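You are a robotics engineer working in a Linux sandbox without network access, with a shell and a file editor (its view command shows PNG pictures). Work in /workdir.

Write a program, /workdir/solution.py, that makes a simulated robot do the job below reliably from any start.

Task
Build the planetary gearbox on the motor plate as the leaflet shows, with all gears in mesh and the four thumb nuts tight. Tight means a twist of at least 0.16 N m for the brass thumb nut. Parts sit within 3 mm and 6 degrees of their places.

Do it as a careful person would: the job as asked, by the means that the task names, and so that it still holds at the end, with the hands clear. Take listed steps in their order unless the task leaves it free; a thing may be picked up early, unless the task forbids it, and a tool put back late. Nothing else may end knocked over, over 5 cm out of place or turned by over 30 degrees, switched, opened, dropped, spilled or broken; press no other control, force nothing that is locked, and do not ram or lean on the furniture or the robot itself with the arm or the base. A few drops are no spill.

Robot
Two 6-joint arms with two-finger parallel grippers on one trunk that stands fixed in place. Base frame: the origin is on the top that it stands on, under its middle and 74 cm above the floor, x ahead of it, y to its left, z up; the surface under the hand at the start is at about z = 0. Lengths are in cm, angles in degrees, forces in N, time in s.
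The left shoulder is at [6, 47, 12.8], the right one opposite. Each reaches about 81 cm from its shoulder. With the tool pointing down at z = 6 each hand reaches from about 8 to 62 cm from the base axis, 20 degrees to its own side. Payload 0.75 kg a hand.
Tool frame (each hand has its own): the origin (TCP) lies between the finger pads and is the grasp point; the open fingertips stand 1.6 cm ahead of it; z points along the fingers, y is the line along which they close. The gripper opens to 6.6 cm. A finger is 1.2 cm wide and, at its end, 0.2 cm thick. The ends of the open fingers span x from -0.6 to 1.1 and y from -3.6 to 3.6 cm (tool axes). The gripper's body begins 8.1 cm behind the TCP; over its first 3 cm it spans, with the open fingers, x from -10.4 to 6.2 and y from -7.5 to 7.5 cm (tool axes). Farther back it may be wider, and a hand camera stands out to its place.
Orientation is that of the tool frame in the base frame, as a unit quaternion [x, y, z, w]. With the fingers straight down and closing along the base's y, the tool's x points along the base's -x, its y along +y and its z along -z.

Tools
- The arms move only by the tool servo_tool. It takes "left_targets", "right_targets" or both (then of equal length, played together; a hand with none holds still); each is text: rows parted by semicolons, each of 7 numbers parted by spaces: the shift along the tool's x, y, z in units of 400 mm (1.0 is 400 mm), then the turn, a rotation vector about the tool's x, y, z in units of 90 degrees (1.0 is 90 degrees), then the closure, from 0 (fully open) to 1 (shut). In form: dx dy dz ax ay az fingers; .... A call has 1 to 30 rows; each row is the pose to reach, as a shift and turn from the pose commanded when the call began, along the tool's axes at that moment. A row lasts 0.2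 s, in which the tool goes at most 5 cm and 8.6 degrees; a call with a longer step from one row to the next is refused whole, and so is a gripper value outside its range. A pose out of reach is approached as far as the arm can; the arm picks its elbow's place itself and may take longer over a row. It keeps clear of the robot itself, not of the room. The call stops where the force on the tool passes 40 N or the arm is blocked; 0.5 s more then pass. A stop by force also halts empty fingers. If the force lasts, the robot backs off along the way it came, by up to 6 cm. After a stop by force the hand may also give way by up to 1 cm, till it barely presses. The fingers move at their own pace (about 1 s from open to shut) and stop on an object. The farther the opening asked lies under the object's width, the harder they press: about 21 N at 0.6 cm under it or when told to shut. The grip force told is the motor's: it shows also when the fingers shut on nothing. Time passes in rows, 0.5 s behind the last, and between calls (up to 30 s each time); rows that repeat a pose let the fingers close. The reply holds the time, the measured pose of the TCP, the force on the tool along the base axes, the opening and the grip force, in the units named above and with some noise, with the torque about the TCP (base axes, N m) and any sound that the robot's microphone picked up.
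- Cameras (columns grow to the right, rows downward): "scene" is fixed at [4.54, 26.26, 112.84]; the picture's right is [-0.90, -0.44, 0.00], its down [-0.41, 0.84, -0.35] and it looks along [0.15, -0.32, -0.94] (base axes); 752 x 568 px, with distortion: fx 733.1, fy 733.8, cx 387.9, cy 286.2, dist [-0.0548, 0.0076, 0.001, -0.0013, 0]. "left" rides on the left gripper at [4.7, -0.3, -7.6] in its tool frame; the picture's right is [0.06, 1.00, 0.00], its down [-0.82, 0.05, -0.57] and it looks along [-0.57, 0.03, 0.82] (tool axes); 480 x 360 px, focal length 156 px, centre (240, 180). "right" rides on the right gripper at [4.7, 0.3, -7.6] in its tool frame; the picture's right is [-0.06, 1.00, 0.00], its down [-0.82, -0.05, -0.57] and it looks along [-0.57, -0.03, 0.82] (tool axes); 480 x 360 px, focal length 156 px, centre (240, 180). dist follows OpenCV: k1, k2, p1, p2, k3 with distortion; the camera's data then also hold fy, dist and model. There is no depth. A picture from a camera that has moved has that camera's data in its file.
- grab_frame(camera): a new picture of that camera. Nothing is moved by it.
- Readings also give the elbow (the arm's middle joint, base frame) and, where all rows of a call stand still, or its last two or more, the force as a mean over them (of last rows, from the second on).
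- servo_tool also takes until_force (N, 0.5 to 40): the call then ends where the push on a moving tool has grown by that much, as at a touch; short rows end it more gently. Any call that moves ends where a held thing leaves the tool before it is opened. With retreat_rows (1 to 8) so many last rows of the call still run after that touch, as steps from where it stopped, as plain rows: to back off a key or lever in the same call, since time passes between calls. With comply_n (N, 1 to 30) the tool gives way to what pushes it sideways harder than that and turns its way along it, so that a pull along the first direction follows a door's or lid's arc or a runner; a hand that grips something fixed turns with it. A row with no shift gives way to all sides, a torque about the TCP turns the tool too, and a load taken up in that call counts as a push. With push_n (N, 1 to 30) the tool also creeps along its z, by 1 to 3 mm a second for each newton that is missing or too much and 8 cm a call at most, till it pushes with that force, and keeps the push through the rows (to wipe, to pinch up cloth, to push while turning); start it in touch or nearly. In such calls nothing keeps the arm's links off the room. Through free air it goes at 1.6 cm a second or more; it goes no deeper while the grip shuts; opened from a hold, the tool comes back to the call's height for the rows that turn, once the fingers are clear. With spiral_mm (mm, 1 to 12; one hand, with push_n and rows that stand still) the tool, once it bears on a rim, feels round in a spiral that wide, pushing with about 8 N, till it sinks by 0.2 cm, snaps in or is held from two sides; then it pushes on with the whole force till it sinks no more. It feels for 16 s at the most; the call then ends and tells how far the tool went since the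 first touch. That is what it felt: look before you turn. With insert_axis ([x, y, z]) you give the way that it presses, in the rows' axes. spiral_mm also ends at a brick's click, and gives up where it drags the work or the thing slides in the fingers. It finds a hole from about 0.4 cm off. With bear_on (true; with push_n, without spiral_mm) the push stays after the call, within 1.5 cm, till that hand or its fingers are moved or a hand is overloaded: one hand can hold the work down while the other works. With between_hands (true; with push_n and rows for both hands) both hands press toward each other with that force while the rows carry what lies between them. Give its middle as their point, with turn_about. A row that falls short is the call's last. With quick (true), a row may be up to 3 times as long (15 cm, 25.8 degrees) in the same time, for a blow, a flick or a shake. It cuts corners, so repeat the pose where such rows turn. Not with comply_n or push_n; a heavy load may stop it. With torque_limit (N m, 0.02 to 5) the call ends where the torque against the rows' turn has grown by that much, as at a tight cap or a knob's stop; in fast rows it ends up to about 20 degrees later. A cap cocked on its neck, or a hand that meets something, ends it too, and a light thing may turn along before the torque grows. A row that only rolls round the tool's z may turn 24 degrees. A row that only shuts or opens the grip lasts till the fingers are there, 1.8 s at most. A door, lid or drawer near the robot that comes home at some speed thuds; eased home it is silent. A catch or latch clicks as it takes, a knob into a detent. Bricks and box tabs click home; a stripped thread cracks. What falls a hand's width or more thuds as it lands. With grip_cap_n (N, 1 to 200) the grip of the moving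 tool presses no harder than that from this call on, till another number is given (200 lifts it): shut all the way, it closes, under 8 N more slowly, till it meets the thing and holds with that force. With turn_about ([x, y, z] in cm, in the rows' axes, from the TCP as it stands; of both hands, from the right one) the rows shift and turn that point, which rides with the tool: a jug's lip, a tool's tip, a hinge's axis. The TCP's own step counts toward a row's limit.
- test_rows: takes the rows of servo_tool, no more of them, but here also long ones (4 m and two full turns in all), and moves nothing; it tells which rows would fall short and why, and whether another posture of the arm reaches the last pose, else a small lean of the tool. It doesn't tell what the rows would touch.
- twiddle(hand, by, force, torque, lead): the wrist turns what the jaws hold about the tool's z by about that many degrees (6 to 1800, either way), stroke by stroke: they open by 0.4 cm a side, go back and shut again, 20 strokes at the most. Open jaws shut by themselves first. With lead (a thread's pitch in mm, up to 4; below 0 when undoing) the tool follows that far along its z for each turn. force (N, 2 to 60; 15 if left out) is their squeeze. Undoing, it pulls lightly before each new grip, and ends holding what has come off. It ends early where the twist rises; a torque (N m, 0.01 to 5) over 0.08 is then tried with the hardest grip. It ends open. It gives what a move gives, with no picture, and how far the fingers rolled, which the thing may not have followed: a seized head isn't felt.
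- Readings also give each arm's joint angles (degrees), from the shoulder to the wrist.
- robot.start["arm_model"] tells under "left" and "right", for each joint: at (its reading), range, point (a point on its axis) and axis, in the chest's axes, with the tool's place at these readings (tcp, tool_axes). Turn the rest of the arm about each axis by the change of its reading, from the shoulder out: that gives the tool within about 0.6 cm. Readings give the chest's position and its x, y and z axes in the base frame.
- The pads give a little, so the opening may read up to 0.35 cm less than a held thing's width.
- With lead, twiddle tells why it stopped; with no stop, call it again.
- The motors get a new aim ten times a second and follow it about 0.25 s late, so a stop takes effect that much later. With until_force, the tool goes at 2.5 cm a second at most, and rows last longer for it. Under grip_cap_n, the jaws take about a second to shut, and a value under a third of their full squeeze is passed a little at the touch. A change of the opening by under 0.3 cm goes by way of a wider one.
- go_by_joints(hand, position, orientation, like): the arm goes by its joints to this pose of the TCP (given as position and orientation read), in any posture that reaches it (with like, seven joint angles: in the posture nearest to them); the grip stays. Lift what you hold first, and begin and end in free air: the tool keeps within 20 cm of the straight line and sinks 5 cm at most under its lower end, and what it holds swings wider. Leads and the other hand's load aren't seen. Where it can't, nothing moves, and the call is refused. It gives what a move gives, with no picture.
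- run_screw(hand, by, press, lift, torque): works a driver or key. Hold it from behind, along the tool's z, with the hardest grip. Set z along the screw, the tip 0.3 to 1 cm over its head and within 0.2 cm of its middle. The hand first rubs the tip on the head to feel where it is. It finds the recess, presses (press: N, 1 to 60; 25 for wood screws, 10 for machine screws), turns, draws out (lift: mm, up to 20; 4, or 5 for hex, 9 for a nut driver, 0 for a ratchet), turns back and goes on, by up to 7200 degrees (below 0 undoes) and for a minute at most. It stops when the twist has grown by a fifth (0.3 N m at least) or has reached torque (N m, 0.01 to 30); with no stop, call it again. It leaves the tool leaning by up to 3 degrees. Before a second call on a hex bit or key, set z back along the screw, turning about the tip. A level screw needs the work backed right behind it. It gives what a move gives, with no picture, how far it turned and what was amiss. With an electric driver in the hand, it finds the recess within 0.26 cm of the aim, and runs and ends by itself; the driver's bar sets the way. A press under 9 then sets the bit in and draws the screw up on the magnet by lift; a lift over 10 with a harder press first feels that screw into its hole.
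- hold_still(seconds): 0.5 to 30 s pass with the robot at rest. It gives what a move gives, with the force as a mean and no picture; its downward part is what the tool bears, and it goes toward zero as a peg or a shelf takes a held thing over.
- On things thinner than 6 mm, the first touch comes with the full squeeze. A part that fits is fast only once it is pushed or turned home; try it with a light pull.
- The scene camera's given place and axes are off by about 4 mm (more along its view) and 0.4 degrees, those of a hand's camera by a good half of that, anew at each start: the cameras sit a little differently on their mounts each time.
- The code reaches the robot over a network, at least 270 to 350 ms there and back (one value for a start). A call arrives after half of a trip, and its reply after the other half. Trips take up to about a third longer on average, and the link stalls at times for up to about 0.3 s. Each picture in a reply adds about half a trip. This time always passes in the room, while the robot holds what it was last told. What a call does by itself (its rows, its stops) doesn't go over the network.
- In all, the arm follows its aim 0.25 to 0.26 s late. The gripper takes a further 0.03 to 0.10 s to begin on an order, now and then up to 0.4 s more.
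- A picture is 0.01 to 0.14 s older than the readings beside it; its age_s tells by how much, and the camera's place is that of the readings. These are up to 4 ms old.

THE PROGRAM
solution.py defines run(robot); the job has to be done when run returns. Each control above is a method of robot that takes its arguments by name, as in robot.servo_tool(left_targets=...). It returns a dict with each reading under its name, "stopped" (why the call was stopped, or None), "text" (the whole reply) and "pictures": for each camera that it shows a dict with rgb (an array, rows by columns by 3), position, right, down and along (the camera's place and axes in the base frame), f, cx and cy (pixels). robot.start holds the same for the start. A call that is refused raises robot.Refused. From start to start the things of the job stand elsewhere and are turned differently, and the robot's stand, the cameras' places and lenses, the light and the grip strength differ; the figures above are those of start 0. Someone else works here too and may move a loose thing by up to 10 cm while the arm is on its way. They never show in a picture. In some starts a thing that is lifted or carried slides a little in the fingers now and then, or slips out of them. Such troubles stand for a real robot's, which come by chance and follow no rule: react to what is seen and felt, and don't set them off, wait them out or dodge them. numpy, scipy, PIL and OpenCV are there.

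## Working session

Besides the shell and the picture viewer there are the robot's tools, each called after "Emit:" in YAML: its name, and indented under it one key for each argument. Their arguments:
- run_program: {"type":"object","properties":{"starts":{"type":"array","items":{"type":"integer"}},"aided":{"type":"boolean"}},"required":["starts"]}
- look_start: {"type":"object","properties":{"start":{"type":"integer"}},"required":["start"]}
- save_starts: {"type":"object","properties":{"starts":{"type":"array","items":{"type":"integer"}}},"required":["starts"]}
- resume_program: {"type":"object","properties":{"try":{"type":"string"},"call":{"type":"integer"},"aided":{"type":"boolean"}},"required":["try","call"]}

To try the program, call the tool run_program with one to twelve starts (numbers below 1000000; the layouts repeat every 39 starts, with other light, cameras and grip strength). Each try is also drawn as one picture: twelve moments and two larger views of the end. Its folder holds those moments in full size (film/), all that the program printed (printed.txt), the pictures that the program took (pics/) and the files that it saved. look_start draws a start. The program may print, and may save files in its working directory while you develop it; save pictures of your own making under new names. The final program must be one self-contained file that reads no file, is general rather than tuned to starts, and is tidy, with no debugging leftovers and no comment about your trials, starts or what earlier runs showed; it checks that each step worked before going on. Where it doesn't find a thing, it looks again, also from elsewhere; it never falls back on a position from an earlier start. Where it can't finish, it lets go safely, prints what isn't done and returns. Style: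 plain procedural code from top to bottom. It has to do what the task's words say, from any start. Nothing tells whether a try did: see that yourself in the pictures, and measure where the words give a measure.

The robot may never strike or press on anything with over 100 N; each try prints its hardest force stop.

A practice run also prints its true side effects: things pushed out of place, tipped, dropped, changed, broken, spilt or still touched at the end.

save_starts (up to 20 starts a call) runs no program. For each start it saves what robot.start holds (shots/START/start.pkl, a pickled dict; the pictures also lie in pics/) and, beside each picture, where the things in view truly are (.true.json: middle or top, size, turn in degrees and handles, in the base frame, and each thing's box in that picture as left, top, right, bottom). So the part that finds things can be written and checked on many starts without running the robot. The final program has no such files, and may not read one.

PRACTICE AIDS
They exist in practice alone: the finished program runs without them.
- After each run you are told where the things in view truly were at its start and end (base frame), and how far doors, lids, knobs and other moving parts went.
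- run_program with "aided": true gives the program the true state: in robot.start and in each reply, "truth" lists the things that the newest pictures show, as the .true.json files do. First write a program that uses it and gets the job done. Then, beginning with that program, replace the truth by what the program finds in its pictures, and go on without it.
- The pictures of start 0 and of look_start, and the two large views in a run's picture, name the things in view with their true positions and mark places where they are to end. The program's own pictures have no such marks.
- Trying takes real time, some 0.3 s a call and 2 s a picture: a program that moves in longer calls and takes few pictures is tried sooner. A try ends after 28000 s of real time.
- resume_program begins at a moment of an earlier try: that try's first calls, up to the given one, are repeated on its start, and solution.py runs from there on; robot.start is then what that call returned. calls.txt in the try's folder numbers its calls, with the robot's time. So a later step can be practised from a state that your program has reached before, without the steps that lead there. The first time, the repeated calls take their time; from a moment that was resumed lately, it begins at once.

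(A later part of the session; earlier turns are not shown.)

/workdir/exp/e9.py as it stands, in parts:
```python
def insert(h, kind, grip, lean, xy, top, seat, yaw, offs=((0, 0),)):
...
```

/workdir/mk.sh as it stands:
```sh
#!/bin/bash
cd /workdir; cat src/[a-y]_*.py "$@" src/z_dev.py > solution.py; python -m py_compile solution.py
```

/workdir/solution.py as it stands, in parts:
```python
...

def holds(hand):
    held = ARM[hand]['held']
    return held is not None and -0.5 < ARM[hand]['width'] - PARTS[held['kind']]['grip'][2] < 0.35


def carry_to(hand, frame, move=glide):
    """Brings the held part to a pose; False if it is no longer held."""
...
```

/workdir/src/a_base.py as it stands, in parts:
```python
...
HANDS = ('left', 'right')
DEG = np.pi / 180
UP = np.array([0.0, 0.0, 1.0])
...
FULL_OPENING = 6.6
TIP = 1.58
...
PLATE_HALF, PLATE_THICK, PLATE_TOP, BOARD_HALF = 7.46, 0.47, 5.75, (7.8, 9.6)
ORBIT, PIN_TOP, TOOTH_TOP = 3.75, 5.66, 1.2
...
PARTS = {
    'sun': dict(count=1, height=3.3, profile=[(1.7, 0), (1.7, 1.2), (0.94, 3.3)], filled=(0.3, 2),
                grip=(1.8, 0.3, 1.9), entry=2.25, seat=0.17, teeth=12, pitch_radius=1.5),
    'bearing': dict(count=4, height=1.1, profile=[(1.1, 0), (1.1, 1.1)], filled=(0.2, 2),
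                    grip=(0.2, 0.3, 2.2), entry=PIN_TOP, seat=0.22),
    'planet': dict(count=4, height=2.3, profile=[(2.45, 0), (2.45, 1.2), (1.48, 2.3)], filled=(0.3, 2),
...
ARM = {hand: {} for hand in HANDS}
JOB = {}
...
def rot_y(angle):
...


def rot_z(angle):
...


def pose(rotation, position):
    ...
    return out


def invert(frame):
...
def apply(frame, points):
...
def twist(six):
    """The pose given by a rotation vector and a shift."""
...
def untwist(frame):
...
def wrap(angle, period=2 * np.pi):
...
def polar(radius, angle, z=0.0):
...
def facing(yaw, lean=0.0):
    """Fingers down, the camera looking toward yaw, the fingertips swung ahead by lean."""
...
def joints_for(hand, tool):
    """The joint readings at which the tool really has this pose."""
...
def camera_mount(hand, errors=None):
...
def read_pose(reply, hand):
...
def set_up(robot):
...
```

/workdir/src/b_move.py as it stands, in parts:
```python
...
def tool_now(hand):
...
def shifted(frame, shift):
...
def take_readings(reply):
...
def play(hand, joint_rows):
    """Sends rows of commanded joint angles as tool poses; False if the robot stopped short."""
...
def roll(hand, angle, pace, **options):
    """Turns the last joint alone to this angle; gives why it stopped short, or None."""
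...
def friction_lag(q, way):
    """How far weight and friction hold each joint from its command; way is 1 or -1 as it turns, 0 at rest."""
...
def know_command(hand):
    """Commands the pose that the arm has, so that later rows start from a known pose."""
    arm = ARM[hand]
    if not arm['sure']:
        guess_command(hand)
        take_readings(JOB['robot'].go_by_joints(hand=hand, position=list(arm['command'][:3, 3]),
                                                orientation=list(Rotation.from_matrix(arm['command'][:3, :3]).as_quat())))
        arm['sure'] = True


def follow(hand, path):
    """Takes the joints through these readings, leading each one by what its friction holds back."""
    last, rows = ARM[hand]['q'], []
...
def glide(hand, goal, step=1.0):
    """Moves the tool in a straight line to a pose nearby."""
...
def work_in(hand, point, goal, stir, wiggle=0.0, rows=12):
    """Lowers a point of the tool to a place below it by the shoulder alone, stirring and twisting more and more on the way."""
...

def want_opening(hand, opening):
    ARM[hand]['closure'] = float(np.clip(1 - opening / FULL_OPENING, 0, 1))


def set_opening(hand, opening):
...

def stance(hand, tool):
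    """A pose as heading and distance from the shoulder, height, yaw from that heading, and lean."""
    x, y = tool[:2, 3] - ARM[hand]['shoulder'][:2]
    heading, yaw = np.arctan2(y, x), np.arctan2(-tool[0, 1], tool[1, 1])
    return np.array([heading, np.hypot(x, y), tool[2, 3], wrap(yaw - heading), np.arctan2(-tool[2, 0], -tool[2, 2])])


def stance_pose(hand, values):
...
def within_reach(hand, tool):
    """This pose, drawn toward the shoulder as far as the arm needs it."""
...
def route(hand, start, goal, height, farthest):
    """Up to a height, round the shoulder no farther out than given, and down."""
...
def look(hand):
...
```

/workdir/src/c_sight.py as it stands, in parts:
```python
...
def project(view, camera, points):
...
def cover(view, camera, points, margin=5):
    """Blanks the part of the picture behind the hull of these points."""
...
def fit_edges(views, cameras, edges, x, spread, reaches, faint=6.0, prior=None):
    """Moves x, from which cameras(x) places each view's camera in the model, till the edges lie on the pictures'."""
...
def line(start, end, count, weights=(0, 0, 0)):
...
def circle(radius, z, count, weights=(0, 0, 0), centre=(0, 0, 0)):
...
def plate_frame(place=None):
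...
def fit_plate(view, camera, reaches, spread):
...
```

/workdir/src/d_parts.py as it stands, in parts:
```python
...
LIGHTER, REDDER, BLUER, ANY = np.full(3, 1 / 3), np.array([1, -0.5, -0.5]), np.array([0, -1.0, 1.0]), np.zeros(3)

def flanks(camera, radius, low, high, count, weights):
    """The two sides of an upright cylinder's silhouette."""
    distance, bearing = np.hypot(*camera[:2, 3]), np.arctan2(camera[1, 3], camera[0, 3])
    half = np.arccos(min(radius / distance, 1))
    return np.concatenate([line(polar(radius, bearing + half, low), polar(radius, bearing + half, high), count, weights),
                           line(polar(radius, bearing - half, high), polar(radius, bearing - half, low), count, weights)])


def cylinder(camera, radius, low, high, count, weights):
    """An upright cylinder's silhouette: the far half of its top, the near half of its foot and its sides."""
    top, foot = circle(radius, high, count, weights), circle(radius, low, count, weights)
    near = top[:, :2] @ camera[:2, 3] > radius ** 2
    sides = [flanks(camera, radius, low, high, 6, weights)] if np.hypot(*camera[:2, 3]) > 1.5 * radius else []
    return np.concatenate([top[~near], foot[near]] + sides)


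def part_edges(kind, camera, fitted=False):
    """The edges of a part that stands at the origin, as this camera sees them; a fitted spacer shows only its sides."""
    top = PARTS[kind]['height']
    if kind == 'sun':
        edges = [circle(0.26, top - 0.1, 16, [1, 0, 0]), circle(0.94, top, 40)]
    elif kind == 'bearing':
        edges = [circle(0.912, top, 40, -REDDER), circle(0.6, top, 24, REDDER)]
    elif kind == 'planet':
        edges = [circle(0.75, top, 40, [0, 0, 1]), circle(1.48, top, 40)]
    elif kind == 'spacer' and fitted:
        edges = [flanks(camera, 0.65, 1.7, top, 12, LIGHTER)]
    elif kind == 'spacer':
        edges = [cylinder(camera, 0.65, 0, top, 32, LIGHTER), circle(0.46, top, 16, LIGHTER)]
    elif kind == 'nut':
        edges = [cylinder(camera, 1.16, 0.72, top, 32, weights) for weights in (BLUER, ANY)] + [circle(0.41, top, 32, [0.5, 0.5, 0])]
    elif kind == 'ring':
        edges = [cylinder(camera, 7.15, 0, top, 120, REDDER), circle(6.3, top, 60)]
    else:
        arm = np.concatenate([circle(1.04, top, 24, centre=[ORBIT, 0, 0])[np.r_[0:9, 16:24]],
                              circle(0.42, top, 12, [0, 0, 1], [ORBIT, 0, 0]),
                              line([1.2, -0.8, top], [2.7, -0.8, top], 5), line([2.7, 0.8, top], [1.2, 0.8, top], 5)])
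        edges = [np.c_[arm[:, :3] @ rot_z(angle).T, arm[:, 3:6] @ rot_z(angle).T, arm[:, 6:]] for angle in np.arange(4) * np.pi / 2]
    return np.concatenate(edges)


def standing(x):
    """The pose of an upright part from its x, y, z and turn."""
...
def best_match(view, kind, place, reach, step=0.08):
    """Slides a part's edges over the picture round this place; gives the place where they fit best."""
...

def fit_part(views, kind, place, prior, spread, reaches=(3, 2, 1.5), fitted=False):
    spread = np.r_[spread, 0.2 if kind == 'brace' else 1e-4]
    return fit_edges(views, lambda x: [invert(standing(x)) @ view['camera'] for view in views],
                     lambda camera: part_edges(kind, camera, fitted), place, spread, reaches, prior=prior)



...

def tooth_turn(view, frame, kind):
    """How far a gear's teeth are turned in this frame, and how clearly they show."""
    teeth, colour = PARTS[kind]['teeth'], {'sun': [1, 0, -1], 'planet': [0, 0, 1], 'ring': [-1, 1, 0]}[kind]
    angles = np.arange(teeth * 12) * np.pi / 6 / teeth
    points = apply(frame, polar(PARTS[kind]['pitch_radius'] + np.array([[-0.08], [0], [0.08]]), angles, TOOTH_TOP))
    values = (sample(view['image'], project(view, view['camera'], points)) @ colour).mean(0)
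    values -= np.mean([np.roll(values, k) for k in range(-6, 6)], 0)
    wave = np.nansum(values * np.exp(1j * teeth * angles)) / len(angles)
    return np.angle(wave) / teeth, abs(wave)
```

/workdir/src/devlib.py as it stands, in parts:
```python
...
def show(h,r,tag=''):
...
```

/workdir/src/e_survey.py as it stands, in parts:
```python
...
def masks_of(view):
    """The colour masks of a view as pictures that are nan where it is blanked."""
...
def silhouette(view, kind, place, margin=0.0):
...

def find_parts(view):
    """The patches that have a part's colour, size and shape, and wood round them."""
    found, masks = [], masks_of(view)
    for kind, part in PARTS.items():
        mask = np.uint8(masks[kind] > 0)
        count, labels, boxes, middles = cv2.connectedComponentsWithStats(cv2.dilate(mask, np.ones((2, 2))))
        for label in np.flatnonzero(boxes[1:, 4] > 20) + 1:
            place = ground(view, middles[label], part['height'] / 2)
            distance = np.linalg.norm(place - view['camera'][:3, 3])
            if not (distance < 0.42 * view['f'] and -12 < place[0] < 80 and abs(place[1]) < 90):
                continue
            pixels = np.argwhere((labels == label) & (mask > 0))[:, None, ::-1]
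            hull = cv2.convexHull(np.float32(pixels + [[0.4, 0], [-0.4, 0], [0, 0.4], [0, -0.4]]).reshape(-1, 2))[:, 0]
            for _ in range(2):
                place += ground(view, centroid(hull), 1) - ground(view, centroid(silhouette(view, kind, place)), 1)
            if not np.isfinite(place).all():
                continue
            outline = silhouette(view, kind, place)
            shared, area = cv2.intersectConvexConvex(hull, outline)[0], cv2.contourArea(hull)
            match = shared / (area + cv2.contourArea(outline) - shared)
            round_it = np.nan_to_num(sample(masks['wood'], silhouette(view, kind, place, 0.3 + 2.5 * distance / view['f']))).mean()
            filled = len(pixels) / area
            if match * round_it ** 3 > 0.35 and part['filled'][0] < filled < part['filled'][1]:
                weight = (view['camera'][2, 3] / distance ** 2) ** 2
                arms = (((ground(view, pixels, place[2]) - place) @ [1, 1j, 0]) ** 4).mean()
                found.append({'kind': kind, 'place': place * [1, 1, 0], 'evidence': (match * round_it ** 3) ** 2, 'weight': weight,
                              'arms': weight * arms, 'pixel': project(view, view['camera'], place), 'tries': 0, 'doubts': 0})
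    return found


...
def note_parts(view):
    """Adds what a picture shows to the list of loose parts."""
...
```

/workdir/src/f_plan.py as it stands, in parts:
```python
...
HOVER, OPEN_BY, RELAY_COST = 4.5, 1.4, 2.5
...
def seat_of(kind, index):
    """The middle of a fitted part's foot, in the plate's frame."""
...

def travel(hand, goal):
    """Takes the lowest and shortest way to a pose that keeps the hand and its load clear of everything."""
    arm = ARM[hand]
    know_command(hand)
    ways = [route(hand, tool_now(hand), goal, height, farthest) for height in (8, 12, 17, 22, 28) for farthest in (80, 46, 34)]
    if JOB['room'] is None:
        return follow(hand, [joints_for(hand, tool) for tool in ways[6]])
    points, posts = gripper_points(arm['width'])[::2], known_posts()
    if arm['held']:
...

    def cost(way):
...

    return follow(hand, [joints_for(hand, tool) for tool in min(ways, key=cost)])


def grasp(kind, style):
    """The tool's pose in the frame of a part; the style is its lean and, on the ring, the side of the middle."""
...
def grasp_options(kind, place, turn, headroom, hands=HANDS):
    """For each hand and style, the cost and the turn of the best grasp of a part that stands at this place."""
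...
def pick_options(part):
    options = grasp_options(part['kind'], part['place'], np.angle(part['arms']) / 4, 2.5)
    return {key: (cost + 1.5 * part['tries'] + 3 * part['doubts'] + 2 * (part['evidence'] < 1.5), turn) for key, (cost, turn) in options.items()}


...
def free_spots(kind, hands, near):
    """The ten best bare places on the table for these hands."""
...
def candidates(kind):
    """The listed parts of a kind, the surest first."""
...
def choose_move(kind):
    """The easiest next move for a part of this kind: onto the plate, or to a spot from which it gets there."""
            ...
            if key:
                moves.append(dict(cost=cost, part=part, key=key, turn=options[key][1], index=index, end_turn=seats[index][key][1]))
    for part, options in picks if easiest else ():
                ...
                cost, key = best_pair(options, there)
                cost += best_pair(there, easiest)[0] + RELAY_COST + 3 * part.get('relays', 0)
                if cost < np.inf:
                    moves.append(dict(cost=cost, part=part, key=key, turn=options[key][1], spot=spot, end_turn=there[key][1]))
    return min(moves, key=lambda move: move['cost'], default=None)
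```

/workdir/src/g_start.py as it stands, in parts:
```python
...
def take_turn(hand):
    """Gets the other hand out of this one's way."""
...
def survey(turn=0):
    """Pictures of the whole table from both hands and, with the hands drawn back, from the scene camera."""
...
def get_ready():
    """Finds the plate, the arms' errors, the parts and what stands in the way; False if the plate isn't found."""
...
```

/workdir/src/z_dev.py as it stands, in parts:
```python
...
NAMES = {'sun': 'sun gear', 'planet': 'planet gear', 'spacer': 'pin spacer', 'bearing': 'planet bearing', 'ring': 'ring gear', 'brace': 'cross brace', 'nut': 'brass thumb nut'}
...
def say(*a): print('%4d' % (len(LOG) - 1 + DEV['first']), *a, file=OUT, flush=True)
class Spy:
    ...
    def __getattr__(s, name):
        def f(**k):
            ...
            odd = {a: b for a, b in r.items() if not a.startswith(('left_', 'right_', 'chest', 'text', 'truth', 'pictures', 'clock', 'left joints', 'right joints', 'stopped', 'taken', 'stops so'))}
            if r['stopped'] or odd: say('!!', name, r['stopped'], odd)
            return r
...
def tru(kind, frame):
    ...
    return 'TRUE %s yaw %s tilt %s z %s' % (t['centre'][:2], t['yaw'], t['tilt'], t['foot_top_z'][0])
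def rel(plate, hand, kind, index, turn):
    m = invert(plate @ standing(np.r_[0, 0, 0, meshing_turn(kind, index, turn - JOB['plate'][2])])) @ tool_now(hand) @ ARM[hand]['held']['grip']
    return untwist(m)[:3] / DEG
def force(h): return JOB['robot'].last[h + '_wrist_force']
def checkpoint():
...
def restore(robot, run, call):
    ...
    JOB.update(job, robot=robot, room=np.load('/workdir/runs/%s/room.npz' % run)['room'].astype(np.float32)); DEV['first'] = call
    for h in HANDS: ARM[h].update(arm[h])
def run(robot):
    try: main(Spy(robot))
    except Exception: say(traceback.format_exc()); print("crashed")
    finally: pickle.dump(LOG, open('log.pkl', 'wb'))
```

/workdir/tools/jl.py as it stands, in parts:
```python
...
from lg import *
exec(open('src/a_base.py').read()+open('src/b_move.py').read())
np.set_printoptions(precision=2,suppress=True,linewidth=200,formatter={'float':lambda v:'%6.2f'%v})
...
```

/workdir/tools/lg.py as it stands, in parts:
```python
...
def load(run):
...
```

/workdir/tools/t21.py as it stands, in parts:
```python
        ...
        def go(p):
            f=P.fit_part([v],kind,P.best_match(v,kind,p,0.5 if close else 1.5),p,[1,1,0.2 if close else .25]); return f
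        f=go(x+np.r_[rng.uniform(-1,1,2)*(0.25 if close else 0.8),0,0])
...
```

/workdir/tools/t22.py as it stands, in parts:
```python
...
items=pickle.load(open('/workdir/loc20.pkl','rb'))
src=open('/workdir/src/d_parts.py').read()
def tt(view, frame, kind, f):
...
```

View /workdir/view/a.png

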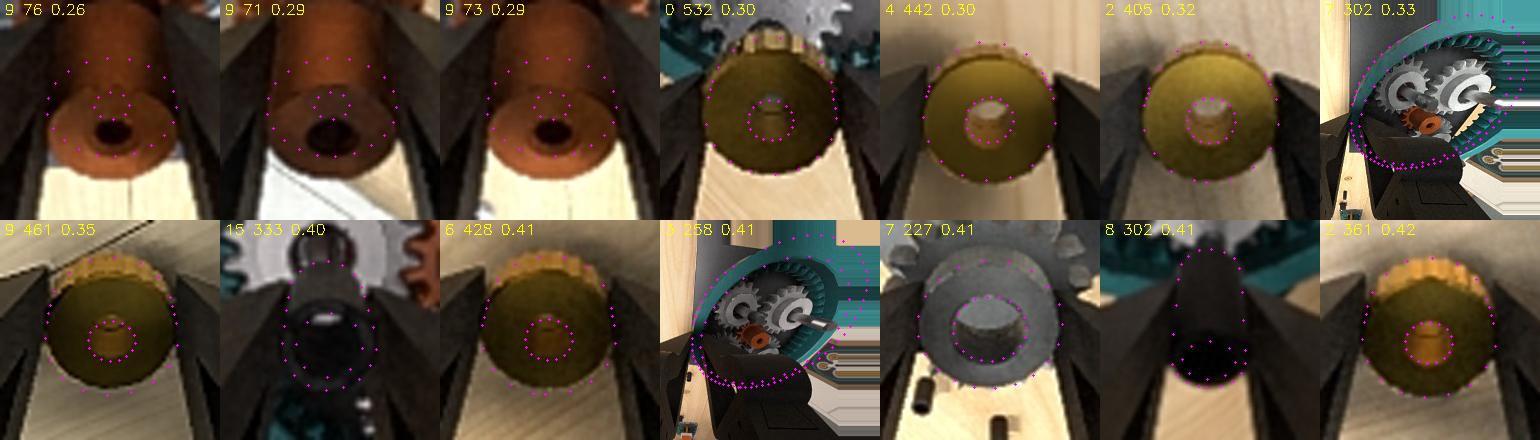

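```bash
cd /workdir; awk '$1>=64 && $1<=82' runs/020_start9/trace.txt | cut -c1-150; python - <<'E'
import pickle,numpy as np,sys
sys.path.insert(0,'tools'); from ds import KIND
items=pickle.load(open('loc20.pkl','rb'))
for it in items:
    if it['what']!='held': continue
    T=[t for t in it['truth'] if KIND.get(t['name'])==it['kind'] and t['foot_top_z'][0]>0.8 and t['tilt']>=4]
    if T: print(it['run'],it['call'],it['kind'],it['n'],[(t['tilt'],t['foot_top_z'][0]) for t in T],it['nums'][6:])
E
```

```text
  64    look round 0 0
  64 t 122.9
  64 MOVE sun [47.03 -2.78] right (10, 0) 0 3.8 TRUE [46.6, -2.9] yaw -12.0 tilt 0 z 0.0
  66    locate [46.91 -3.04  0.03] 49.3 0.79 56 56 by [-0.11 -0.26  0.03]
  68    locate [46.97 -3.11  0.01] 49.3 0.79 56 56 by [ 0.05 -0.06 -0.01]
  68    miss [-0.17  0.07 -0.12]
  71    held [-0.43 -1.21 -0.   -0.11  0.04  0.05] 0.18 1.67
  73    plate [-0.07  0.04 -0.06 -0.01 -0.05 -0.02] 3 0.99 106
  73    held [-0.61 -0.81  0.   -0.05  0.05  0.04] 0.17 1.67
  76    plate [-0.03  0.08 -0.05  0.02 -0.02  0.01] 2 1.0 74
  76    held [-0.37 -0.1   0.    0.    0.01  0.01] 0.17 1.67
  76    above [ 0.03 -0.01  2.73] [0.03 0.21 0.09] TRUE [33.5, 0.2] yaw 27.0 tilt 0 z 8.9
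  77    worked [ 0.08 -0.14  1.72] [0.5, -0.4, 4.9]
  79    plate [ 0.01  0.07 -0.07  0.02  0.02  0.03] 3 1.0 73
  79    held [-0.88 -1.11 -0.   -0.03  0.02  0.06] 0.26 1.67
  79    down [ 0.05 -0.09  0.14] [1.8, 2.5, 3.0] TRUE [33.5, 0.0] yaw 27.0 tilt 0 z 6.4
  82    plate [-0.14  0.05 -0.1  -0.   -0.05 -0.02] 4 0.99 110
  82    seated [-0.01  0.04 -0.11] 0.96 TRUE [33.5, 0.0] yaw 21.0 tilt 0 z 6.0
  82    sun turn -8.91 5.0 TRUE [33.5, 0.0] yaw 21.0 tilt 0 z 6.0
  82 t 150.5
  82 MOVE bearing [ 37.17 -38.65] right (0, 0) 2 0.2 TRUE [36.6, -38.7] yaw -54.0 tilt 0 z 0.0
020_start10 321 brace 3 [(10, 12.2)] [0.59, 3.39]
020_start10 323 brace 4 [(8, 10.9)] [0.65, 3.39]
020_start10 326 brace 5 [(7, 9.3)] [0.51, 3.39]
020_start15 204 planet 5 [(5, 5.7)] [0.78, 2.77]
020_start6 199 bearing 4 [(180, 2.3)] [0.88, 2.06]
020_start6 202 bearing 5 [(180, 13.3)] [0.98, 2.06]
020_start6 204 bearing 6 [(180, 11.7)] [0.98, 2.06]
020_start6 207 bearing 7 [(180, 5.9)] [0.78, 2.06]
020_start7 302 ring 5 [(6, 6.0)] [0.29, 0.88]
```

```bash
cd /workdir; python - <<'E'
s=open('src/d_parts.py').read()
s=s.replace('''def flanks(camera, radius, low, high, count, weights):
    """The two sides of an upright cylinder's silhouette."""
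    distance, bearing = np.hypot(*camera[:2, 3]), np.arctan2(camera[1, 3], camera[0, 3])
    half = np.arccos(min(radius / distance, 1))
    return np.concatenate([line(polar(radius, bearing + half, low), polar(radius, bearing + half, high), count, weights),
                           line(polar(radius, bearing - half, high), polar(radius, bearing - half, low), count, weights)])


''','')
s=s.replace('''    top, foot = circle(radius, high, count, weights), circle(radius, low, count, weights)
    near = top[:, :2] @ camera[:2, 3] > radius ** 2
    sides = [flanks(camera, radius, low, high, 6, weights)] if np.hypot(*camera[:2, 3]) > 1.5 * radius else []
    return np.concatenate([top[~near], foot[near]] + sides)
''','''    distance, bearing = np.hypot(*camera[:2, 3]), np.arctan2(camera[1, 3], camera[0, 3])
    top, foot = circle(radius, high, count, weights), circle(radius, low, count, weights)
    near = top[:, :2] @ camera[:2, 3] > radius ** 2
    edges = [top[~near], foot[near]]
    if distance > 1.5 * radius:
        half = np.arccos(radius / distance)
        edges += [line(polar(radius, bearing + half, low), polar(radius, bearing + half, high), 6, weights),
                  line(polar(radius, bearing - half, high), polar(radius, bearing - half, low), 6, weights)]
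    return np.concatenate(edges)
''')
s=s.replace('''def part_edges(kind, camera, fitted=False):
    """The edges of a part that stands at the origin, as this camera sees them; a fitted spacer shows only its sides."""''','''def part_edges(kind, camera):
    """The edges of a part that stands at the origin, as this camera sees them."""''')
s=s.replace('''    elif kind == 'spacer' and fitted:
        edges = [flanks(camera, 0.65, 1.7, top, 12, LIGHTER)]
''','')
s=s.replace("[circle(0.41, top, 32, [0.5, 0.5, 0])]","[circle(0.41, top, 32)]")
a=s.index('def fit_part'); b=s.index('def tooth_turn')
s=s[:a]+'''def fit_part(view, kind, place, prior, spread, reaches=(3, 2, 1.5)):
    spread = np.r_[spread, 0.2 if kind == 'brace' else 1e-4]
    return fit_edges([view], lambda x: [invert(standing(x)) @ view['camera']], lambda camera: part_edges(kind, camera),
                     place, spread, reaches, prior=prior)


def fit_held(hand, view, spread):
    """Corrects the pose of the held part in the tool's frame; where it isn't as it was, tries how it may have slid."""
    held, mount = ARM[hand]['held'], camera_mount(hand)
    spread = np.r_[[1.5 * DEG] * 2, 3 * DEG if held['kind'] == 'brace' else 1e-4, spread]

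    def slid(x, z, tilt):
        grip = pose(rot_y(tilt * DEG), [x, 0, z + 1]) @ shifted(held['grip'], -UP)
        fit = fit_edges([view], lambda y: [invert(grip @ twist(y)) @ mount], lambda camera: part_edges(held['kind'], camera),
                        np.zeros(6), spread, (5, 3, 2, 1.5))
        return fit['share'] - 0.15 * any((x, z, tilt)) - 0.08 * (tilt != 0), grip @ twist(fit['x'])

    fits = [slid(0, 0, 0)]
    if fits[0][0] < 0.66:
        fits += [slid(x, z, tilt) for x in (-0.4, 0, 0.4) for z in (-0.5, 0, 0.5) for tilt in (-8, 0, 8)]
    share, grip = max(fits, key=lambda fit: fit[0])
    say('   held', untwist(invert(held['grip']) @ grip) * [57, 57, 57, 1, 1, 1], round(share, 2), ARM[hand]['width'], 'SLID' * (share > fits[0][0]))
    if share > 0.5:
        held['grip'] = grip


'''+s[b:]
open('src/d_parts.py','w').write(s)

s=open('src/f_plan.py').read()
s=s.replace('''def travel(hand, goal):
    """Takes the lowest and shortest way to a pose that keeps the hand and its load clear of everything."""
    arm = ARM[hand]
    know_command(hand)
    ways = [route(hand, tool_now(hand), goal, height, farthest) for height in (8, 12, 17, 22, 28) for farthest in (80, 46, 34)]
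    if JOB['room'] is None:
        return follow(hand, [joints_for(hand, tool) for tool in ways[6]])
''','''def clear_way(hand, goal, lowest):
    """The lowest and shortest way to a pose that keeps the hand and its load clear of everything."""
    arm = ARM[hand]
    if JOB['room'] is None:
        return route(hand, tool_now(hand), goal, max(lowest, 17), 80)
    ways = [route(hand, tool_now(hand), goal, height, farthest)
            for height in (8, 12, 17, 22, 28) if height >= lowest for farthest in (80, 46, 34)]
''')
s=s.replace('''    return follow(hand, [joints_for(hand, tool) for tool in min(ways, key=cost)])
''','''    return min(ways, key=cost)


def travel(hand, goal):
    """Goes to a pose, by a higher way if the first is stopped; False if it isn't reached or the load is lost."""
    for lowest in (0, 22):
        know_command(hand)
        if follow(hand, [joints_for(hand, tool) for tool in clear_way(hand, goal, lowest)]):
            return True
        if ARM[hand]['held'] and not holds(hand):
            return False
    return np.linalg.norm(tool_now(hand)[:3, 3] - goal[:3, 3]) < 2
''')
s=s.replace('''    return {key: (cost + 1.5 * part['tries'] + 3 * part['doubts'] + 2 * (part['evidence'] < 1.5), turn) for key, (cost, turn) in options.items()}
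''','''    doubt = len(part['tried']) + 3 * part['doubts'] + 2 * (part['evidence'] < 1.5)
    return {key: (cost + doubt + part['tried'].count(key), turn) for key, (cost, turn) in options.items()}
''')
s=s.replace("moves.append(dict(cost=cost, part=part, key=key, turn=options[key][1], index=index, end_turn=seats[index][key][1]))","moves.append(dict(cost=cost, part=part, key=key, turn=options[key][1], index=index, end_turn=seats[index][key][1]))")
s=s.replace("3 * part.get('relays', 0)","3 * part['relays']")
open('src/f_plan.py','w').write(s)

s=open('src/e_survey.py').read()
s=s.replace('''                found.append({'kind': kind, 'place': place * [1, 1, 0], 'evidence': (match * round_it ** 3) ** 2, 'weight': weight,
                              'arms': weight * arms, 'pixel': project(view, view['camera'], place), 'tries': 0, 'doubts': 0})
''','''                found.append(dict(loose_part(kind, place, (match * round_it ** 3) ** 2, weight, arms),
                                  pixel=project(view, view['camera'], place)))
''')
s=s.replace('''def find_parts(view):''','''def loose_part(kind, place, evidence, weight, arms):
    """An entry for the list of loose parts; arms is a complex number that turns four times as fast as the part."""
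    return {'kind': kind, 'place': place * [1, 1, 0], 'evidence': evidence, 'weight': weight, 'arms': weight * arms,
            'tried': [], 'doubts': 0, 'relays': 0}


def find_parts(view):''')
open('src/e_survey.py','w').write(s)

s=open('src/b_move.py').read()
s=s.replace('''        take_readings(JOB['robot'].go_by_joints(hand=hand, position=list(arm['command'][:3, 3]),
                                                orientation=list(Rotation.from_matrix(arm['command'][:3, :3]).as_quat())))
        arm['sure'] = True
''','''        try:
            take_readings(JOB['robot'].go_by_joints(hand=hand, position=list(arm['command'][:3, 3]),
                                                    orientation=list(Rotation.from_matrix(arm['command'][:3, :3]).as_quat())))
        except JOB['robot'].Refused:
            return
        arm['sure'] = True
''')
s=s.replace('''def stance(hand, tool):''','''def holds(hand):
    held = ARM[hand]['held']
    return held is not None and -0.45 < ARM[hand]['width'] - PARTS[held['kind']]['grip'][2] < 0.35


def stance(hand, tool):''')
open('src/b_move.py','w').write(s)
E
cat > src/h_job.py <<'E'


# ---------------------------------------------------------------- taking parts up and putting them down

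def carry_to(hand, frame, far=False):
    """Brings the held part to a pose; False if it is no longer held, or if a long way is blocked."""
    goal = within_reach(hand, frame @ invert(ARM[hand]['held']['grip']))
    if far:
        return travel(hand, goal) and holds(hand)
    glide(hand, goal)
    return holds(hand)


def rise(hand, height):
    """Raises the fingertips to this height."""
    tool = tool_now(hand)
    glide(hand, within_reach(hand, shifted(tool, UP * max(height + TIP - tool[2, 3], 0))), 1.5)


def let_go(hand, height):
    """Opens the fingers a little, easing the tips off the part if they catch on it, and raises them."""
    arm = ARM[hand]
    opening = PARTS[arm['held']['kind']]['grip'][2] + 0.8
    set_opening(hand, opening)
    for _ in range(3):
        if arm['width'] < opening - 0.25:
            say('   CAUGHT', arm['width'])
            set_opening(hand, 0)
            glide(hand, shifted(tool_now(hand), UP * 0.2))
            set_opening(hand, opening)
    arm['held'] = None
    rise(hand, height)


def take_hold(hand, kind, style, grip):
    """Shuts the fingers on a part that has this pose in the tool's frame; False if they don't hold it."""
    set_opening(hand, 0)
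    grip[1, 3] = invert(grasp(kind, style))[1, 3]
    ARM[hand]['held'] = {'kind': kind, 'style': style, 'grip': grip}
    return holds(hand)


def study_held(hand):
    """Looks how the part sits in the fingers, and turns a gear's frame so that its x points at a tooth."""
    view, held = look(hand), ARM[hand]['held']
    fit_held(hand, view, [0.2, 0.1, 0.15])
    if held['kind'] in ('planet', 'ring'):
        held['grip'] = held['grip'] @ pose(rot_z(tooth_turn(view, view['tool'] @ held['grip'], held['kind'])), 0)


def locate(hand, kind, place, reach, spread):
    """A new picture, and where it shows a part that stands near this place, or None."""
    view = look(hand)
    fit = fit_part(view, kind, best_match(view, kind, place, reach), place, [1, 1, spread])
    say('   locate', fit['x'][:3], round(fit['x'][3] / DEG, 1), round(fit['share'], 2), int(fit['seen'].sum()), len(fit['seen']), 'by', fit['x'][:3] - place[:3])
    return view, fit['x'] if fit['share'] > 0.52 and fit['seen'].mean() > 0.3 else None


def pick(part, hand, style, turn):
    """Takes a part from the table; False if it isn't there or isn't held."""
    kind, listed = part['kind'], part['place']
    hold, place = grasp(kind, style), np.r_[listed, turn]
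    part['tried'].append((hand, style))
    want_opening(hand, PARTS[kind]['grip'][2] + OPEN_BY)
    if not travel(hand, within_reach(hand, shifted(standing(place) @ hold, UP * HOVER))):
        return False
    view, place = locate(hand, kind, place, 1.5, 0.25 if hand in JOB['placers'] else 0.6)
    if place is None:
        say('   NOT THERE')
        part.update(evidence=0, weight=0, arms=0, doubts=part['doubts'] + 1)
        note_parts(view)
        look_round(kind, listed)
        return False
    note_parts(view)
    part['place'] = place[:3] * [1, 1, 0]
    if np.linalg.norm(part['place'] - listed) > 1.2:
        return False
    for _ in range(3):
        glide(hand, standing(place) @ hold)
        place = locate(hand, kind, place, 0.5, 0.2)[1]
        if place is None:
            say('   NOT THERE close')
            rise(hand, HOVER + 1)
            return False
        grip = invert(tool_now(hand)) @ standing(place)
        if (abs((grip @ hold)[:3, 3]) < [0.2, 0.3, 0.22]).all():
            break
    if take_hold(hand, kind, style, grip):
        glide(hand, shifted(tool_now(hand), UP * 2.5))
    if not holds(hand):
        say('   NOT HELD', ARM[hand]['width'])
        let_go(hand, HOVER + 1)
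        return False
    JOB['parts'] = [other for other in JOB['parts'] if other is not part]
    study_held(hand)
    return True


def put_down(hand, spot, turn, relays):
    """Stands the held part on the table and lists it there."""
    held = ARM[hand]['held']
    if carry_to(hand, standing(np.r_[spot + UP * HOVER, turn]), True) and carry_to(hand, standing(np.r_[spot + UP * 0.6, turn])):
        carry_to(hand, standing(np.r_[spot - UP * 0.3, turn]))
        place = (tool_now(hand) @ held['grip'])[:3, 3]
        let_go(hand, HOVER + 1)
        JOB['parts'].append(dict(loose_part(held['kind'], place, 20, 1e-3, np.exp(4j * turn)), relays=relays))


def set_aside(hand):
    """Puts the held part on the nearest bare place that this grip can reach."""
    held = ARM[hand]['held']
    for spot in free_spots(held['kind'], [hand], tool_now(hand)[:3, 3]):
        option = grasp_options(held['kind'], spot, 0, 2.5, [hand]).get((hand, held['style']))
        if option and holds(hand):
            put_down(hand, spot, option[1], 0)
        if not holds(hand):
            return


# ---------------------------------------------------------------- fitting parts on the plate

CLEAR_OF_PINS = PLATE_TOP + PIN_TOP + 1
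THREAD_PITCH, STROKE_END, SNUG, TIGHT = 0.125, 160 * DEG, 0.13, 0.21


def see_plate(hand):
    """Takes a picture, and notes the plate's pose as this arm now finds it and the held part's pose in the fingers."""
    view, held = look(hand), ARM[hand]['held']
    bare = dict(view, image=view['image'].copy())
    bare['image'][cv2.dilate(np.uint8(masks_of(view)['ring'] > 0), np.ones((5, 5))) > 0] = np.nan
    if held and held['kind'] != 'ring':
        rim = np.concatenate([circle(radius + 0.2, z, 16)[:, :3] for radius, z in PARTS[held['kind']]['profile']])
        cover(bare, camera_mount(hand), apply(held['grip'], rim))
    fit = fit_plate(bare, invert(plate_frame()) @ view['camera'], (7, 4, 2, 2), np.r_[[0.5 * DEG] * 3, [0.25] * 3])
    say('   plate', fit['x'] * [57, 57, 57, 1, 1, 1], fit['sides'], round(fit['share'], 2), int(fit['seen'].sum()))
    ARM[hand]['plate'] = view['camera'] @ invert(fit['camera'])
    if held:
        fit_held(hand, view, [0.15, 0.07, 0.15])
    return dict(view, camera=fit['camera'])


def meshing_turn(kind, index, turn, phase):
    """The turn near this one at which a gear's teeth fall between those already there, plus a share of a tooth."""
    toward = (index + 0.5) * np.pi / 2
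    if kind == 'planet':
        wanted = toward + np.pi - (np.pi - (toward - JOB['sun turn']) * 12) / 18
    elif kind == 'ring':
        wanted = toward + (toward - JOB['sun turn']) * 12 / 48
    else:
        return turn
    pitch = 2 * np.pi / PARTS[kind]['teeth']
    return turn + wrap(wanted - turn, pitch) + phase * pitch


def over_seat(hand, move, height):
    """The pose of a part that stands over its seat, this high above the plate."""
    kind, index = move['part']['kind'], move['index']
    turn = meshing_turn(kind, index, move['end turn'] - JOB['plate'][2], move.get('phase', 0))
    return ARM[hand]['plate'] @ standing(np.r_[seat_of(kind, index)[:2], height, turn])


def held_place(hand, move):
    """The held part's foot: how far it is off its seat's axis, and how high above the plate."""
    x, y, z = (invert(over_seat(hand, move, 0)) @ tool_now(hand) @ ARM[hand]['held']['grip'])[:3, 3]
    return np.hypot(x, y), z


def stir_down(hand, move, height, stir):
    held = ARM[hand]['held']
    wiggle = {'planet': 2.5, 'ring': 1, 'brace': 1}.get(held['kind'], 0) * DEG
    work_in(hand, held['grip'][:3, 3], over_seat(hand, move, height)[:3, 3], stir, wiggle)
    say('   worked', np.array(held_place(hand, move)), force(hand))


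def enter(hand, move):
    """Works the held part onto its pin, or its teeth between the others; False if it won't go or is lost."""
    kind = move['part']['kind']
    entry = PARTS[kind]['entry']
    for attempt, move['phase'] in enumerate((0, 0, 0.25, -0.25, 0.5, 0)):
        if not carry_to(hand, over_seat(hand, move, entry + 0.6)):
            return False
        see_plate(hand)
        say('   above', np.array(held_place(hand, move)), tru(kind, over_seat(hand, move, 0)))
        stir_down(hand, move, entry - 0.45, 0.25 + 0.04 * attempt)
        off, height = held_place(hand, move)
        if off < 0.22 if kind == 'nut' else height < entry - 0.3:
            return holds(hand)
    return False


def press_home(hand, move):
    """Lowers a part that has gone in to its seat, stirring where it sticks; True if the arm feels it there."""
    seat = PARTS[move['part']['kind']]['seat']
    carry_to(hand, over_seat(hand, move, seat - 0.2))
    for stir in (0.15, 0.25, 0):
        if not holds(hand):
            break
        see_plate(hand)
        say('   down', np.array(held_place(hand, move)), force(hand), tru(move['part']['kind'], over_seat(hand, move, 0)))
        if held_place(hand, move)[1] < seat + 0.3:
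            return True
        if stir:
            stir_down(hand, move, seat - 0.3, stir)
    return False


def screw_down(hand, move):
    """Runs the nut down stroke by stroke. True when it has come the whole way and a slow twist finds it tight."""
    arm, nut = ARM[hand], PARTS['nut']
    trim, snug = np.zeros(6), False
    for _ in range(24):
        start = arm['q'][5]
        if snug:
            stop = roll(hand, start + 40 * DEG, 3 * DEG, torque_limit=TIGHT)
        else:
            stop = roll(hand, STROKE_END, 12 * DEG, torque_limit=SNUG)
        move['turns'] = move.get('turns', 0) + (arm['q'][5] - start) / (2 * np.pi)
        met = 'torque' in (stop or '')
        say('   stroke', round(move['turns'], 2), snug, met, np.array(held_place(hand, move)), arm['width'], 'tz %.2f' % twisting(hand))
        if snug and met:
            return move['turns'] > 4.5
        snug = met
        height = max(PIN_TOP - move['turns'] * THREAD_PITCH, nut['seat'])
        aim = joints_for(hand, over_seat(hand, move, height + nut['grip'][0] + TIP) @ pose(facing(0), 0))
        want_opening(hand, nut['grip'][2] + 0.85)
        rest_at(hand, aim + trim)
        roll(hand, 0 if snug else -STROKE_END, 23 * DEG)
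        trim += 0.3 * (aim - arm['q'])
        want_opening(hand, 0)
        rest_at(hand, aim + trim)
        if not holds(hand):
            break
    return False


def seat_gap(hand, move):
    """Looks at a part that has been let go; gives how far it stands over its seat, or None if the picture doesn't tell."""
    kind, view = move['part']['kind'], see_plate(hand)
    if kind in ('sun', 'planet'):
        JOB['sun turn'] = tooth_turn(view, pose(np.eye(3), seat_of('sun', 0)), 'sun')
    place = np.r_[seat_of(kind, move['index']), 45 * DEG]
    fit = fit_part(view, kind, place, place, [0.05, 0.05, 0.5], (5, 3, 2, 1.5))
    say('   seated', fit['x'][:3] - place[:3], round(fit['share'], 2), tru(kind, over_seat(hand, move, 0)))
    return fit['x'][2] - place[2] if fit['share'] > 0.55 and kind != 'spacer' else None


def fit_on(hand, move):
    """Fits the held part and checks it; takes it again where it doesn't sit. False if it is lost or still in the hand."""
    arm, kind, style = ARM[hand], move['part']['kind'], move['key'][1]
    arm['plate'] = plate_frame()
    if not carry_to(hand, over_seat(hand, move, PIN_TOP + 2), True):
        return False
    see_plate(hand)
    if PARTS[kind]['entry'] < PIN_TOP:
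        carry_to(hand, over_seat(hand, move, PIN_TOP + 0.6))
    for attempt in range(3):
        entered = holds(hand) and enter(hand, move)
        if holds(hand) and not entered:
            return False
        felt = entered and (screw_down if kind == 'nut' else press_home)(hand, move)
        height = held_place(hand, move)[1] if holds(hand) else PARTS[kind]['seat'] + 0.4 * (kind == 'nut')
        let_go(hand, CLEAR_OF_PINS)
        gap = seat_gap(hand, move)
        if gap is None and felt and (kind in ('planet', 'spacer', 'nut') or attempt == 2):
            return True
        if gap is not None and gap < 0.45 and (felt or kind != 'nut'):
            return True
        say('   RETRY', kind, felt, gap, height)
        know_command(hand)
        hold = grasp(kind, style)
        glide(hand, over_seat(hand, move, height if gap is None else PARTS[kind]['seat'] + gap) @ hold)
        if not take_hold(hand, kind, style, invert(hold)):
            return False
        study_held(hand)
    return False


# ---------------------------------------------------------------- the job

def count_built(kind):
    return sum(done == kind for done, index in JOB['built'])


def missing(kind):
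    """How many parts of a kind are neither on the plate nor listed without doubt."""
    return PARTS[kind]['count'] - count_built(kind) - sum(part['evidence'] > 0.25 and not part['doubts'] for part in candidates(kind))


def look_round(kind, near):
    """Looks for a part from over the place where it was."""
    hand = min(HANDS, key=lambda one: np.hypot(*(near - ARM[one]['shoulder'])[:2]) - 12 * (one == JOB['busy']))
    heading, distance = stance(hand, pose(facing(0), near))[:2]
    for yaw in (0, 100, -100):
        if missing(kind) > 0:
            take_turn(hand)
            want_opening(hand, FULL_OPENING)
            travel(hand, within_reach(hand, stance_pose(hand, [heading, max(distance, 19), 25, yaw * DEG, 5 * DEG])))
            note_parts(look(hand))
            say('   look round', yaw, missing(kind))


def look_everywhere():
    JOB['surveys'] += 1
    for view in survey((0, 50, -50)[JOB['surveys'] % 3]):
        note_parts(dict(view, camera=shifted(view['camera'], JOB['scene shift'] * (view['name'] == 'scene'))))


def make_move(move):
    """Takes a part onto the plate or to another spot, and looks for it if it is lost on the way."""
    part, (hand, style) = move['part'], move['key']
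    say('MOVE', part['kind'], part['place'][:2], hand, style, move.get('index', move.get('spot')), round(move['cost'], 1), tru(part['kind'], pose(np.eye(3), part['place'])))
    take_turn(hand)
    if not pick(part, hand, style, move['turn']):
        return
    if 'spot' in move:
        put_down(hand, move['spot'], move['end turn'], part['relays'] + 1)
    elif fit_on(hand, move):
        JOB['built'].append((part['kind'], move['index']))
    if holds(hand):
        say('ASIDE')
        set_aside(hand)
    if ARM[hand]['held'] and not holds(hand):
        say('LOST', part['kind'], tool_now(hand)[:3, 3], ARM[hand]['width'])
        let_go(hand, CLEAR_OF_PINS)
        look_round(part['kind'], tool_now(hand)[:3, 3])
        say('   ', [(t['centre'], t['tilt']) for t in JOB['robot'].truth if t['name'] == NAMES[part['kind']]])


def fit_all(kind):
    """Gets all parts of a kind onto the plate; False if that can't be done."""
    JOB['surveys'] = 0
    for _ in range(5 * PARTS[kind]['count'] + 6):
        if count_built(kind) == PARTS[kind]['count'] or any(holds(hand) for hand in HANDS):
            break
        move = choose_move(kind)
        if move and move['part']['doubts'] <= JOB['surveys']:
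            make_move(move)
        elif JOB['surveys'] < 3:
            say('SURVEY')
            look_everywhere()
    return count_built(kind) == PARTS[kind]['count']


def run(robot):
    set_up(robot)
    try:
        if not get_ready():
            print('The motor plate was not found.')
        else:
            for kind in PARTS:
                if not fit_all(kind):
                    break
    except robot.Refused as refusal:
        print('The robot refused a call:', refusal)
    for hand in HANDS:
        if holds(hand):
            set_aside(hand)
    take_turn(None)
    left = ['%d %s' % (part['count'] - count_built(kind), kind) for kind, part in PARTS.items() if count_built(kind) < part['count']]
    print('Not fitted: ' + ', '.join(left) if left else 'The gearbox is built and its four nuts are tight.')
E
python - <<'E'
s=open('/workdir/src/b_move.py').read()
s=s.replace('''def want_opening(''','''def rest_at(hand, q):
    """Lets the arm come to rest at these joint readings, with its last joint as it is."""
    q = np.r_[q[:5], ARM[hand]['q'][5]]
    play(hand, [q - friction_lag(q, 0)] * 3)


def want_opening(''')
open('/workdir/src/b_move.py','w').write(s)
s=open('/workdir/src/f_plan.py').read()
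s=s.replace("moves.append(dict(cost=cost, part=part, key=key, turn=options[key][1], index=index, end_turn=seats[index][key][1]))","moves.append({'cost': cost, 'part': part, 'key': key, 'turn': options[key][1], 'index': index,\n                              'end turn': seats[index][key][1]})")
s=s.replace("moves.append(dict(cost=cost, part=part, key=key, turn=options[key][1], spot=spot, end_turn=there[key][1]))","moves.append({'cost': cost, 'part': part, 'key': key, 'turn': options[key][1], 'spot': spot,\n                                  'end turn': there[key][1]})")
open('/workdir/src/f_plan.py','w').write(s)
s=open('/workdir/src/d_parts.py').read()
s=s.replace('"""How far a gear\'s teeth are turned in this frame, and how clearly they show."""','"""How far a gear\'s teeth are turned in this frame."""').replace("    wave = np.nansum(values * np.exp(1j * teeth * angles)) / len(angles)\n    return np.angle(wave) / teeth, abs(wave)","    return np.angle(np.nansum(values * np.exp(1j * teeth * angles))) / teeth")
open('/workdir/src/d_parts.py','w').write(s)
s=open('/workdir/src/z_dev.py').read()
a=s.index('def rel('); b=s.index('def force')
s=s[:a]+"def twisting(h): r = JOB['robot'].last; return np.array(r[h + '_wrist_torque']) @ read_pose(r, h)[:3, 2]\n"+s[b:]
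s=s.replace("    for h in HANDS: ARM[h].update(arm[h])\n","    for h in HANDS: ARM[h].update(arm[h])\n    for p in JOB['parts']: p.setdefault('tried', []); p.setdefault('relays', 0)\n_run = run\n")
s=s.replace("if r['stopped'] or odd: say","if (r['stopped'] and 'torque grew' not in r['stopped']) or odd: say")
open('/workdir/src/z_dev.py','w').write(s)
E
cat > exp/full.py <<'E'

def main(robot):
    _run(robot)
E
cat > exp/nut4.py <<'E'

def main(robot):
    restore(robot, '020_start0', 344)
    say(fit_all('nut')); take_turn(None)
E
./mk.sh exp/nut4.py; sed -i 's/P.fit_part(\[v\]/P.fit_part(v/' tools/t21.py; python tools/t21.py nut
```

```text
nut hover 40 old [0.49 0.55 0.64] new [0.71 0.71 0.75 0.76] med 0.88 dxy [0.13 0.13] false [0.2  0.22 0.27] [367.   0.]
nut close 40 old [0.31 0.41 0.49] new [0.68 0.73 0.75 0.76] med 0.82 dxy [0.05 0.07] false [0.17 0.2  0.28] [367.  15.]
```

Emit:
resume_program:
  try: "020_start0"
  call: 344
  aided: true

```text
start 0: the program ran to its end; ended at 624 s after 7 calls; force stops 0; side effects: gb nut is still touched; picture: runs/024_start0/film.png
truly, at the start (base frame, cm): sun gear middle [7.6, -20.9, 1.7], turned -109.0 degrees; planet bearing middle [49.7, -0.5, 0.6], turned -67.0 degrees; planet gear middle [16.9, 4.8, 1.2], turned -68.0 degrees; pin spacer middle [30.1, -26.7, 1.3], turned -9.0 degrees; planet bearing middle [44.4, -1.0, 0.6], turned 26.0 degrees; planet gear middle [40.8, 7.0, 1.2], turned -8.0 degrees; pin spacer middle [22.3, -1.1, 1.3], turned 153.0 degrees; planet bearing middle [58.1, -35.8, 0.6], turned -2.0 degrees; planet gear middle [32.0, -37.7, 1.2], turned -160.0 degrees; pin spacer middle [20.0, -15.5, 1.3], turned -156.0 degrees; planet bearing middle [49.0,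 -33.0, 0.6], turned -15.0 degrees; planet gear middle [49.1, -19.0, 1.2], turned -79.0 degrees; pin spacer middle [9.8, -12.2, 1.3], turned 152.0 degrees; ring gear middle [29.0, 16.6, 1.2], turned -91.0 degrees; cross brace middle [45.0, 18.4, 0.5], turned -42.0 degrees; brass thumb nut middle [21.1, -5.3, 0.9], turned -71.0 degrees
truly, at the end (base frame, cm): sun gear middle [33.5, -5.0, 7.6], turned -105.0 degrees; planet gear middle [36.1, -2.4, 7.1], turned -84.0 degrees; planet gear middle [30.8, -2.3, 7.1], turned 46.0 degrees; planet gear middle [30.9, -7.6, 7.1], turned -126.0 degrees; planet gear middle [36.1, -7.6, 7.1], turned 4.0 degrees; pin spacer middle [30.8, -2.4, 8.4], turned 128.0 degrees; ring gear middle [33.4, -5.1, 7.0], turned -45.0 degrees; cross brace middle [33.5, -5.0, 10.2], turned -135.0 degrees; brass thumb nut middle [21.1, -5.3, 0.9], turned -71.0 degrees; brass thumb nut middle [50.3, 4.8, 0.9], turned -111.0 degrees; brass thumb nut middle [41.4, 30.1, 0.9], turned 87.0 degrees; brass thumb nut middle [13.2, 24.7, 3.4], turned -161.0 degrees; clamp nut middle [27.0, -59.0, 8.4], turned -90.0 degrees; burnt stepper driver middle [23.5, -49.5, 1.2], turned -76.0 degrees; fan guard middle [27.0, -67.0, 6.2], turned -90.0 degrees; cooling fan middle [27.0, -67.0, 5.9], turned -90.0 degrees
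crashed
```

```bash
cd /workdir; grep -vE "plate| t |locate" runs/024_start0/trace.txt | cut -c1-120
```

```text
 344 MOVE nut [13.18 24.49] left (0, 0) 1 0.4 TRUE [13.0, 24.7] yaw -162.0 tilt 0 z 0.0
 351 Traceback (most recent call last):
  File "solution.py", line 1507, in run
    try: main(Spy(robot))
         ~~~~^^^^^^^^^^^^
  File "solution.py", line 1463, in main
    say(fit_all('nut')); take_turn(None)
        ~~~~~~~^^^^^^^
  File "solution.py", line 1436, in fit_all
    make_move(move)
    ~~~~~~~~~^^^^^^
  File "solution.py", line 1412, in make_move
    if not pick(part, hand, style, move['turn']):
           ~~~~^^^^^^^^^^^^^^^^^^^^^^^^^^^^^^^^^
  File "solution.py", line 1194, in pick
    study_held(hand)
    ~~~~~~~~~~^^^^^^
  File "solution.py", line 1145, in study_held
    fit_held(hand, view, [0.2, 0.1, 0.15])
    ~~~~~~~~^^^^^^^^^^^^^^^^^^^^^^^^^^^^^^
  File "solution.py", line 628, in fit_held
    say('   held', untwist(invert(held['grip']) @ grip) * [57, 57, 57, 1, 1, 1], round(share, 2), ARM[hand]['width'], 'S
                                                                                                                      ~~
TypeError: can't multiply sequence by non-int of type 'numpy.bool'
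```

```bash
cd /workdir; sed -i "s/'SLID' \* (share > fits\[0\]\[0\])/'SLID' * bool(share > fits[0][0])/" src/d_parts.py; ./mk.sh exp/nut4.py
```

```text
(no output)
```

Emit:
resume_program:
  try: "020_start0"
  call: 344
  aided: true

```text
start 0: the program ran to its end; ended at 1213 s after 240 calls; force stops 0; side effects: none; picture: runs/025_start0/film.png
truly, at the start (base frame, cm): sun gear middle [7.6, -20.9, 1.7], turned -109.0 degrees; planet bearing middle [49.7, -0.5, 0.6], turned -67.0 degrees; planet gear middle [16.9, 4.8, 1.2], turned -68.0 degrees; pin spacer middle [30.1, -26.7, 1.3], turned -9.0 degrees; planet bearing middle [44.4, -1.0, 0.6], turned 26.0 degrees; planet gear middle [40.8, 7.0, 1.2], turned -8.0 degrees; pin spacer middle [22.3, -1.1, 1.3], turned 153.0 degrees; planet bearing middle [58.1, -35.8, 0.6], turned -2.0 degrees; planet gear middle [32.0, -37.7, 1.2], turned -160.0 degrees; pin spacer middle [20.0, -15.5, 1.3], turned -156.0 degrees; planet bearing middle [49.0, -33.0, 0.6], turned -15.0 degrees; planet gear middle [49.1, -19.0, 1.2], turned -79.0 degrees; pin spacer middle [9.8, -12.2, 1.3], turned 152.0 degrees; ring gear middle [29.0, 16.6, 1.2], turned -91.0 degrees; cross brace middle [45.0, 18.4, 0.5], turned -42.0 degrees; brass thumb nut middle [21.1, -5.3, 0.9], turned -71.0 degrees
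truly, at the end (base frame, cm): sun gear middle [33.5, -5.0, 7.6], turned -105.0 degrees; planet gear middle [36.1, -2.4, 7.1], turned -84.0 degrees; planet gear middle [30.8, -2.3, 7.1], turned 46.0 degrees; planet gear middle [30.9, -7.6, 7.1], turned -126.0 degrees; planet gear middle [36.1, -7.6, 7.1], turned 4.0 degrees; ring gear middle [33.4, -5.1, 7.0], turned -45.0 degrees; cross brace middle [33.5, -5.0, 10.2], turned -135.0 degrees; brass thumb nut middle [36.2, -7.7, 11.5], turned 159.0 degrees; brass thumb nut middle [36.2, -2.3, 11.5], turned -145.0 degrees; brass thumb nut middle [30.8, -7.7, 11.5], turned 28.0 degrees; brass thumb nut middle [30.8, -2.3, 11.5], turned -128.0 degrees; clamp nut middle [27.0, -59.0, 8.4], turned -90.0 degrees; burnt stepper driver middle [23.5, -49.5, 1.2], turned -76.0 degrees; fan guard middle [27.0, -67.0, 6.2], turned -90.0 degrees; cooling fan middle [27.0, -67.0, 5.9], turned -90.0 degrees; fan deck middle [27.0, -67.0, 4.8], turned -90.0 degrees
truly, parts that move: teal kit box right back ear turns from 90 (shut) to 0 (open) degrees: 0 at the start, 0 to 0 on the way, 0 at the end; teal kit box right lid wing turns from 90 (shut) to 0 (open) degrees: 0 at the start, 0 to 0 on the way, 0 at the end; teal kit box right side turns from 90 (shut) to 0 (open) degrees: 0 at the start, 0 to 0 on the way, 0 at the end; teal kit box lid turns from 90 (shut) to 0 (open) degrees: -0 at the start, -0 to -0 on the way, -0 at the end; teal kit box back wall turns from 90 (shut) to 0 (open) degrees: -0 at the start, -0 to -0 on the way, -0 at the end; teal kit box lid flap turns from 90 (shut) to 0 (open) degrees: 0 at the start, 0 to 0 on the way, 0 at the end; teal kit box front wall turns from 90 (shut) to 0 (open) degrees: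 -0 at the start, -0 to -0 on the way, -0 at the end
```

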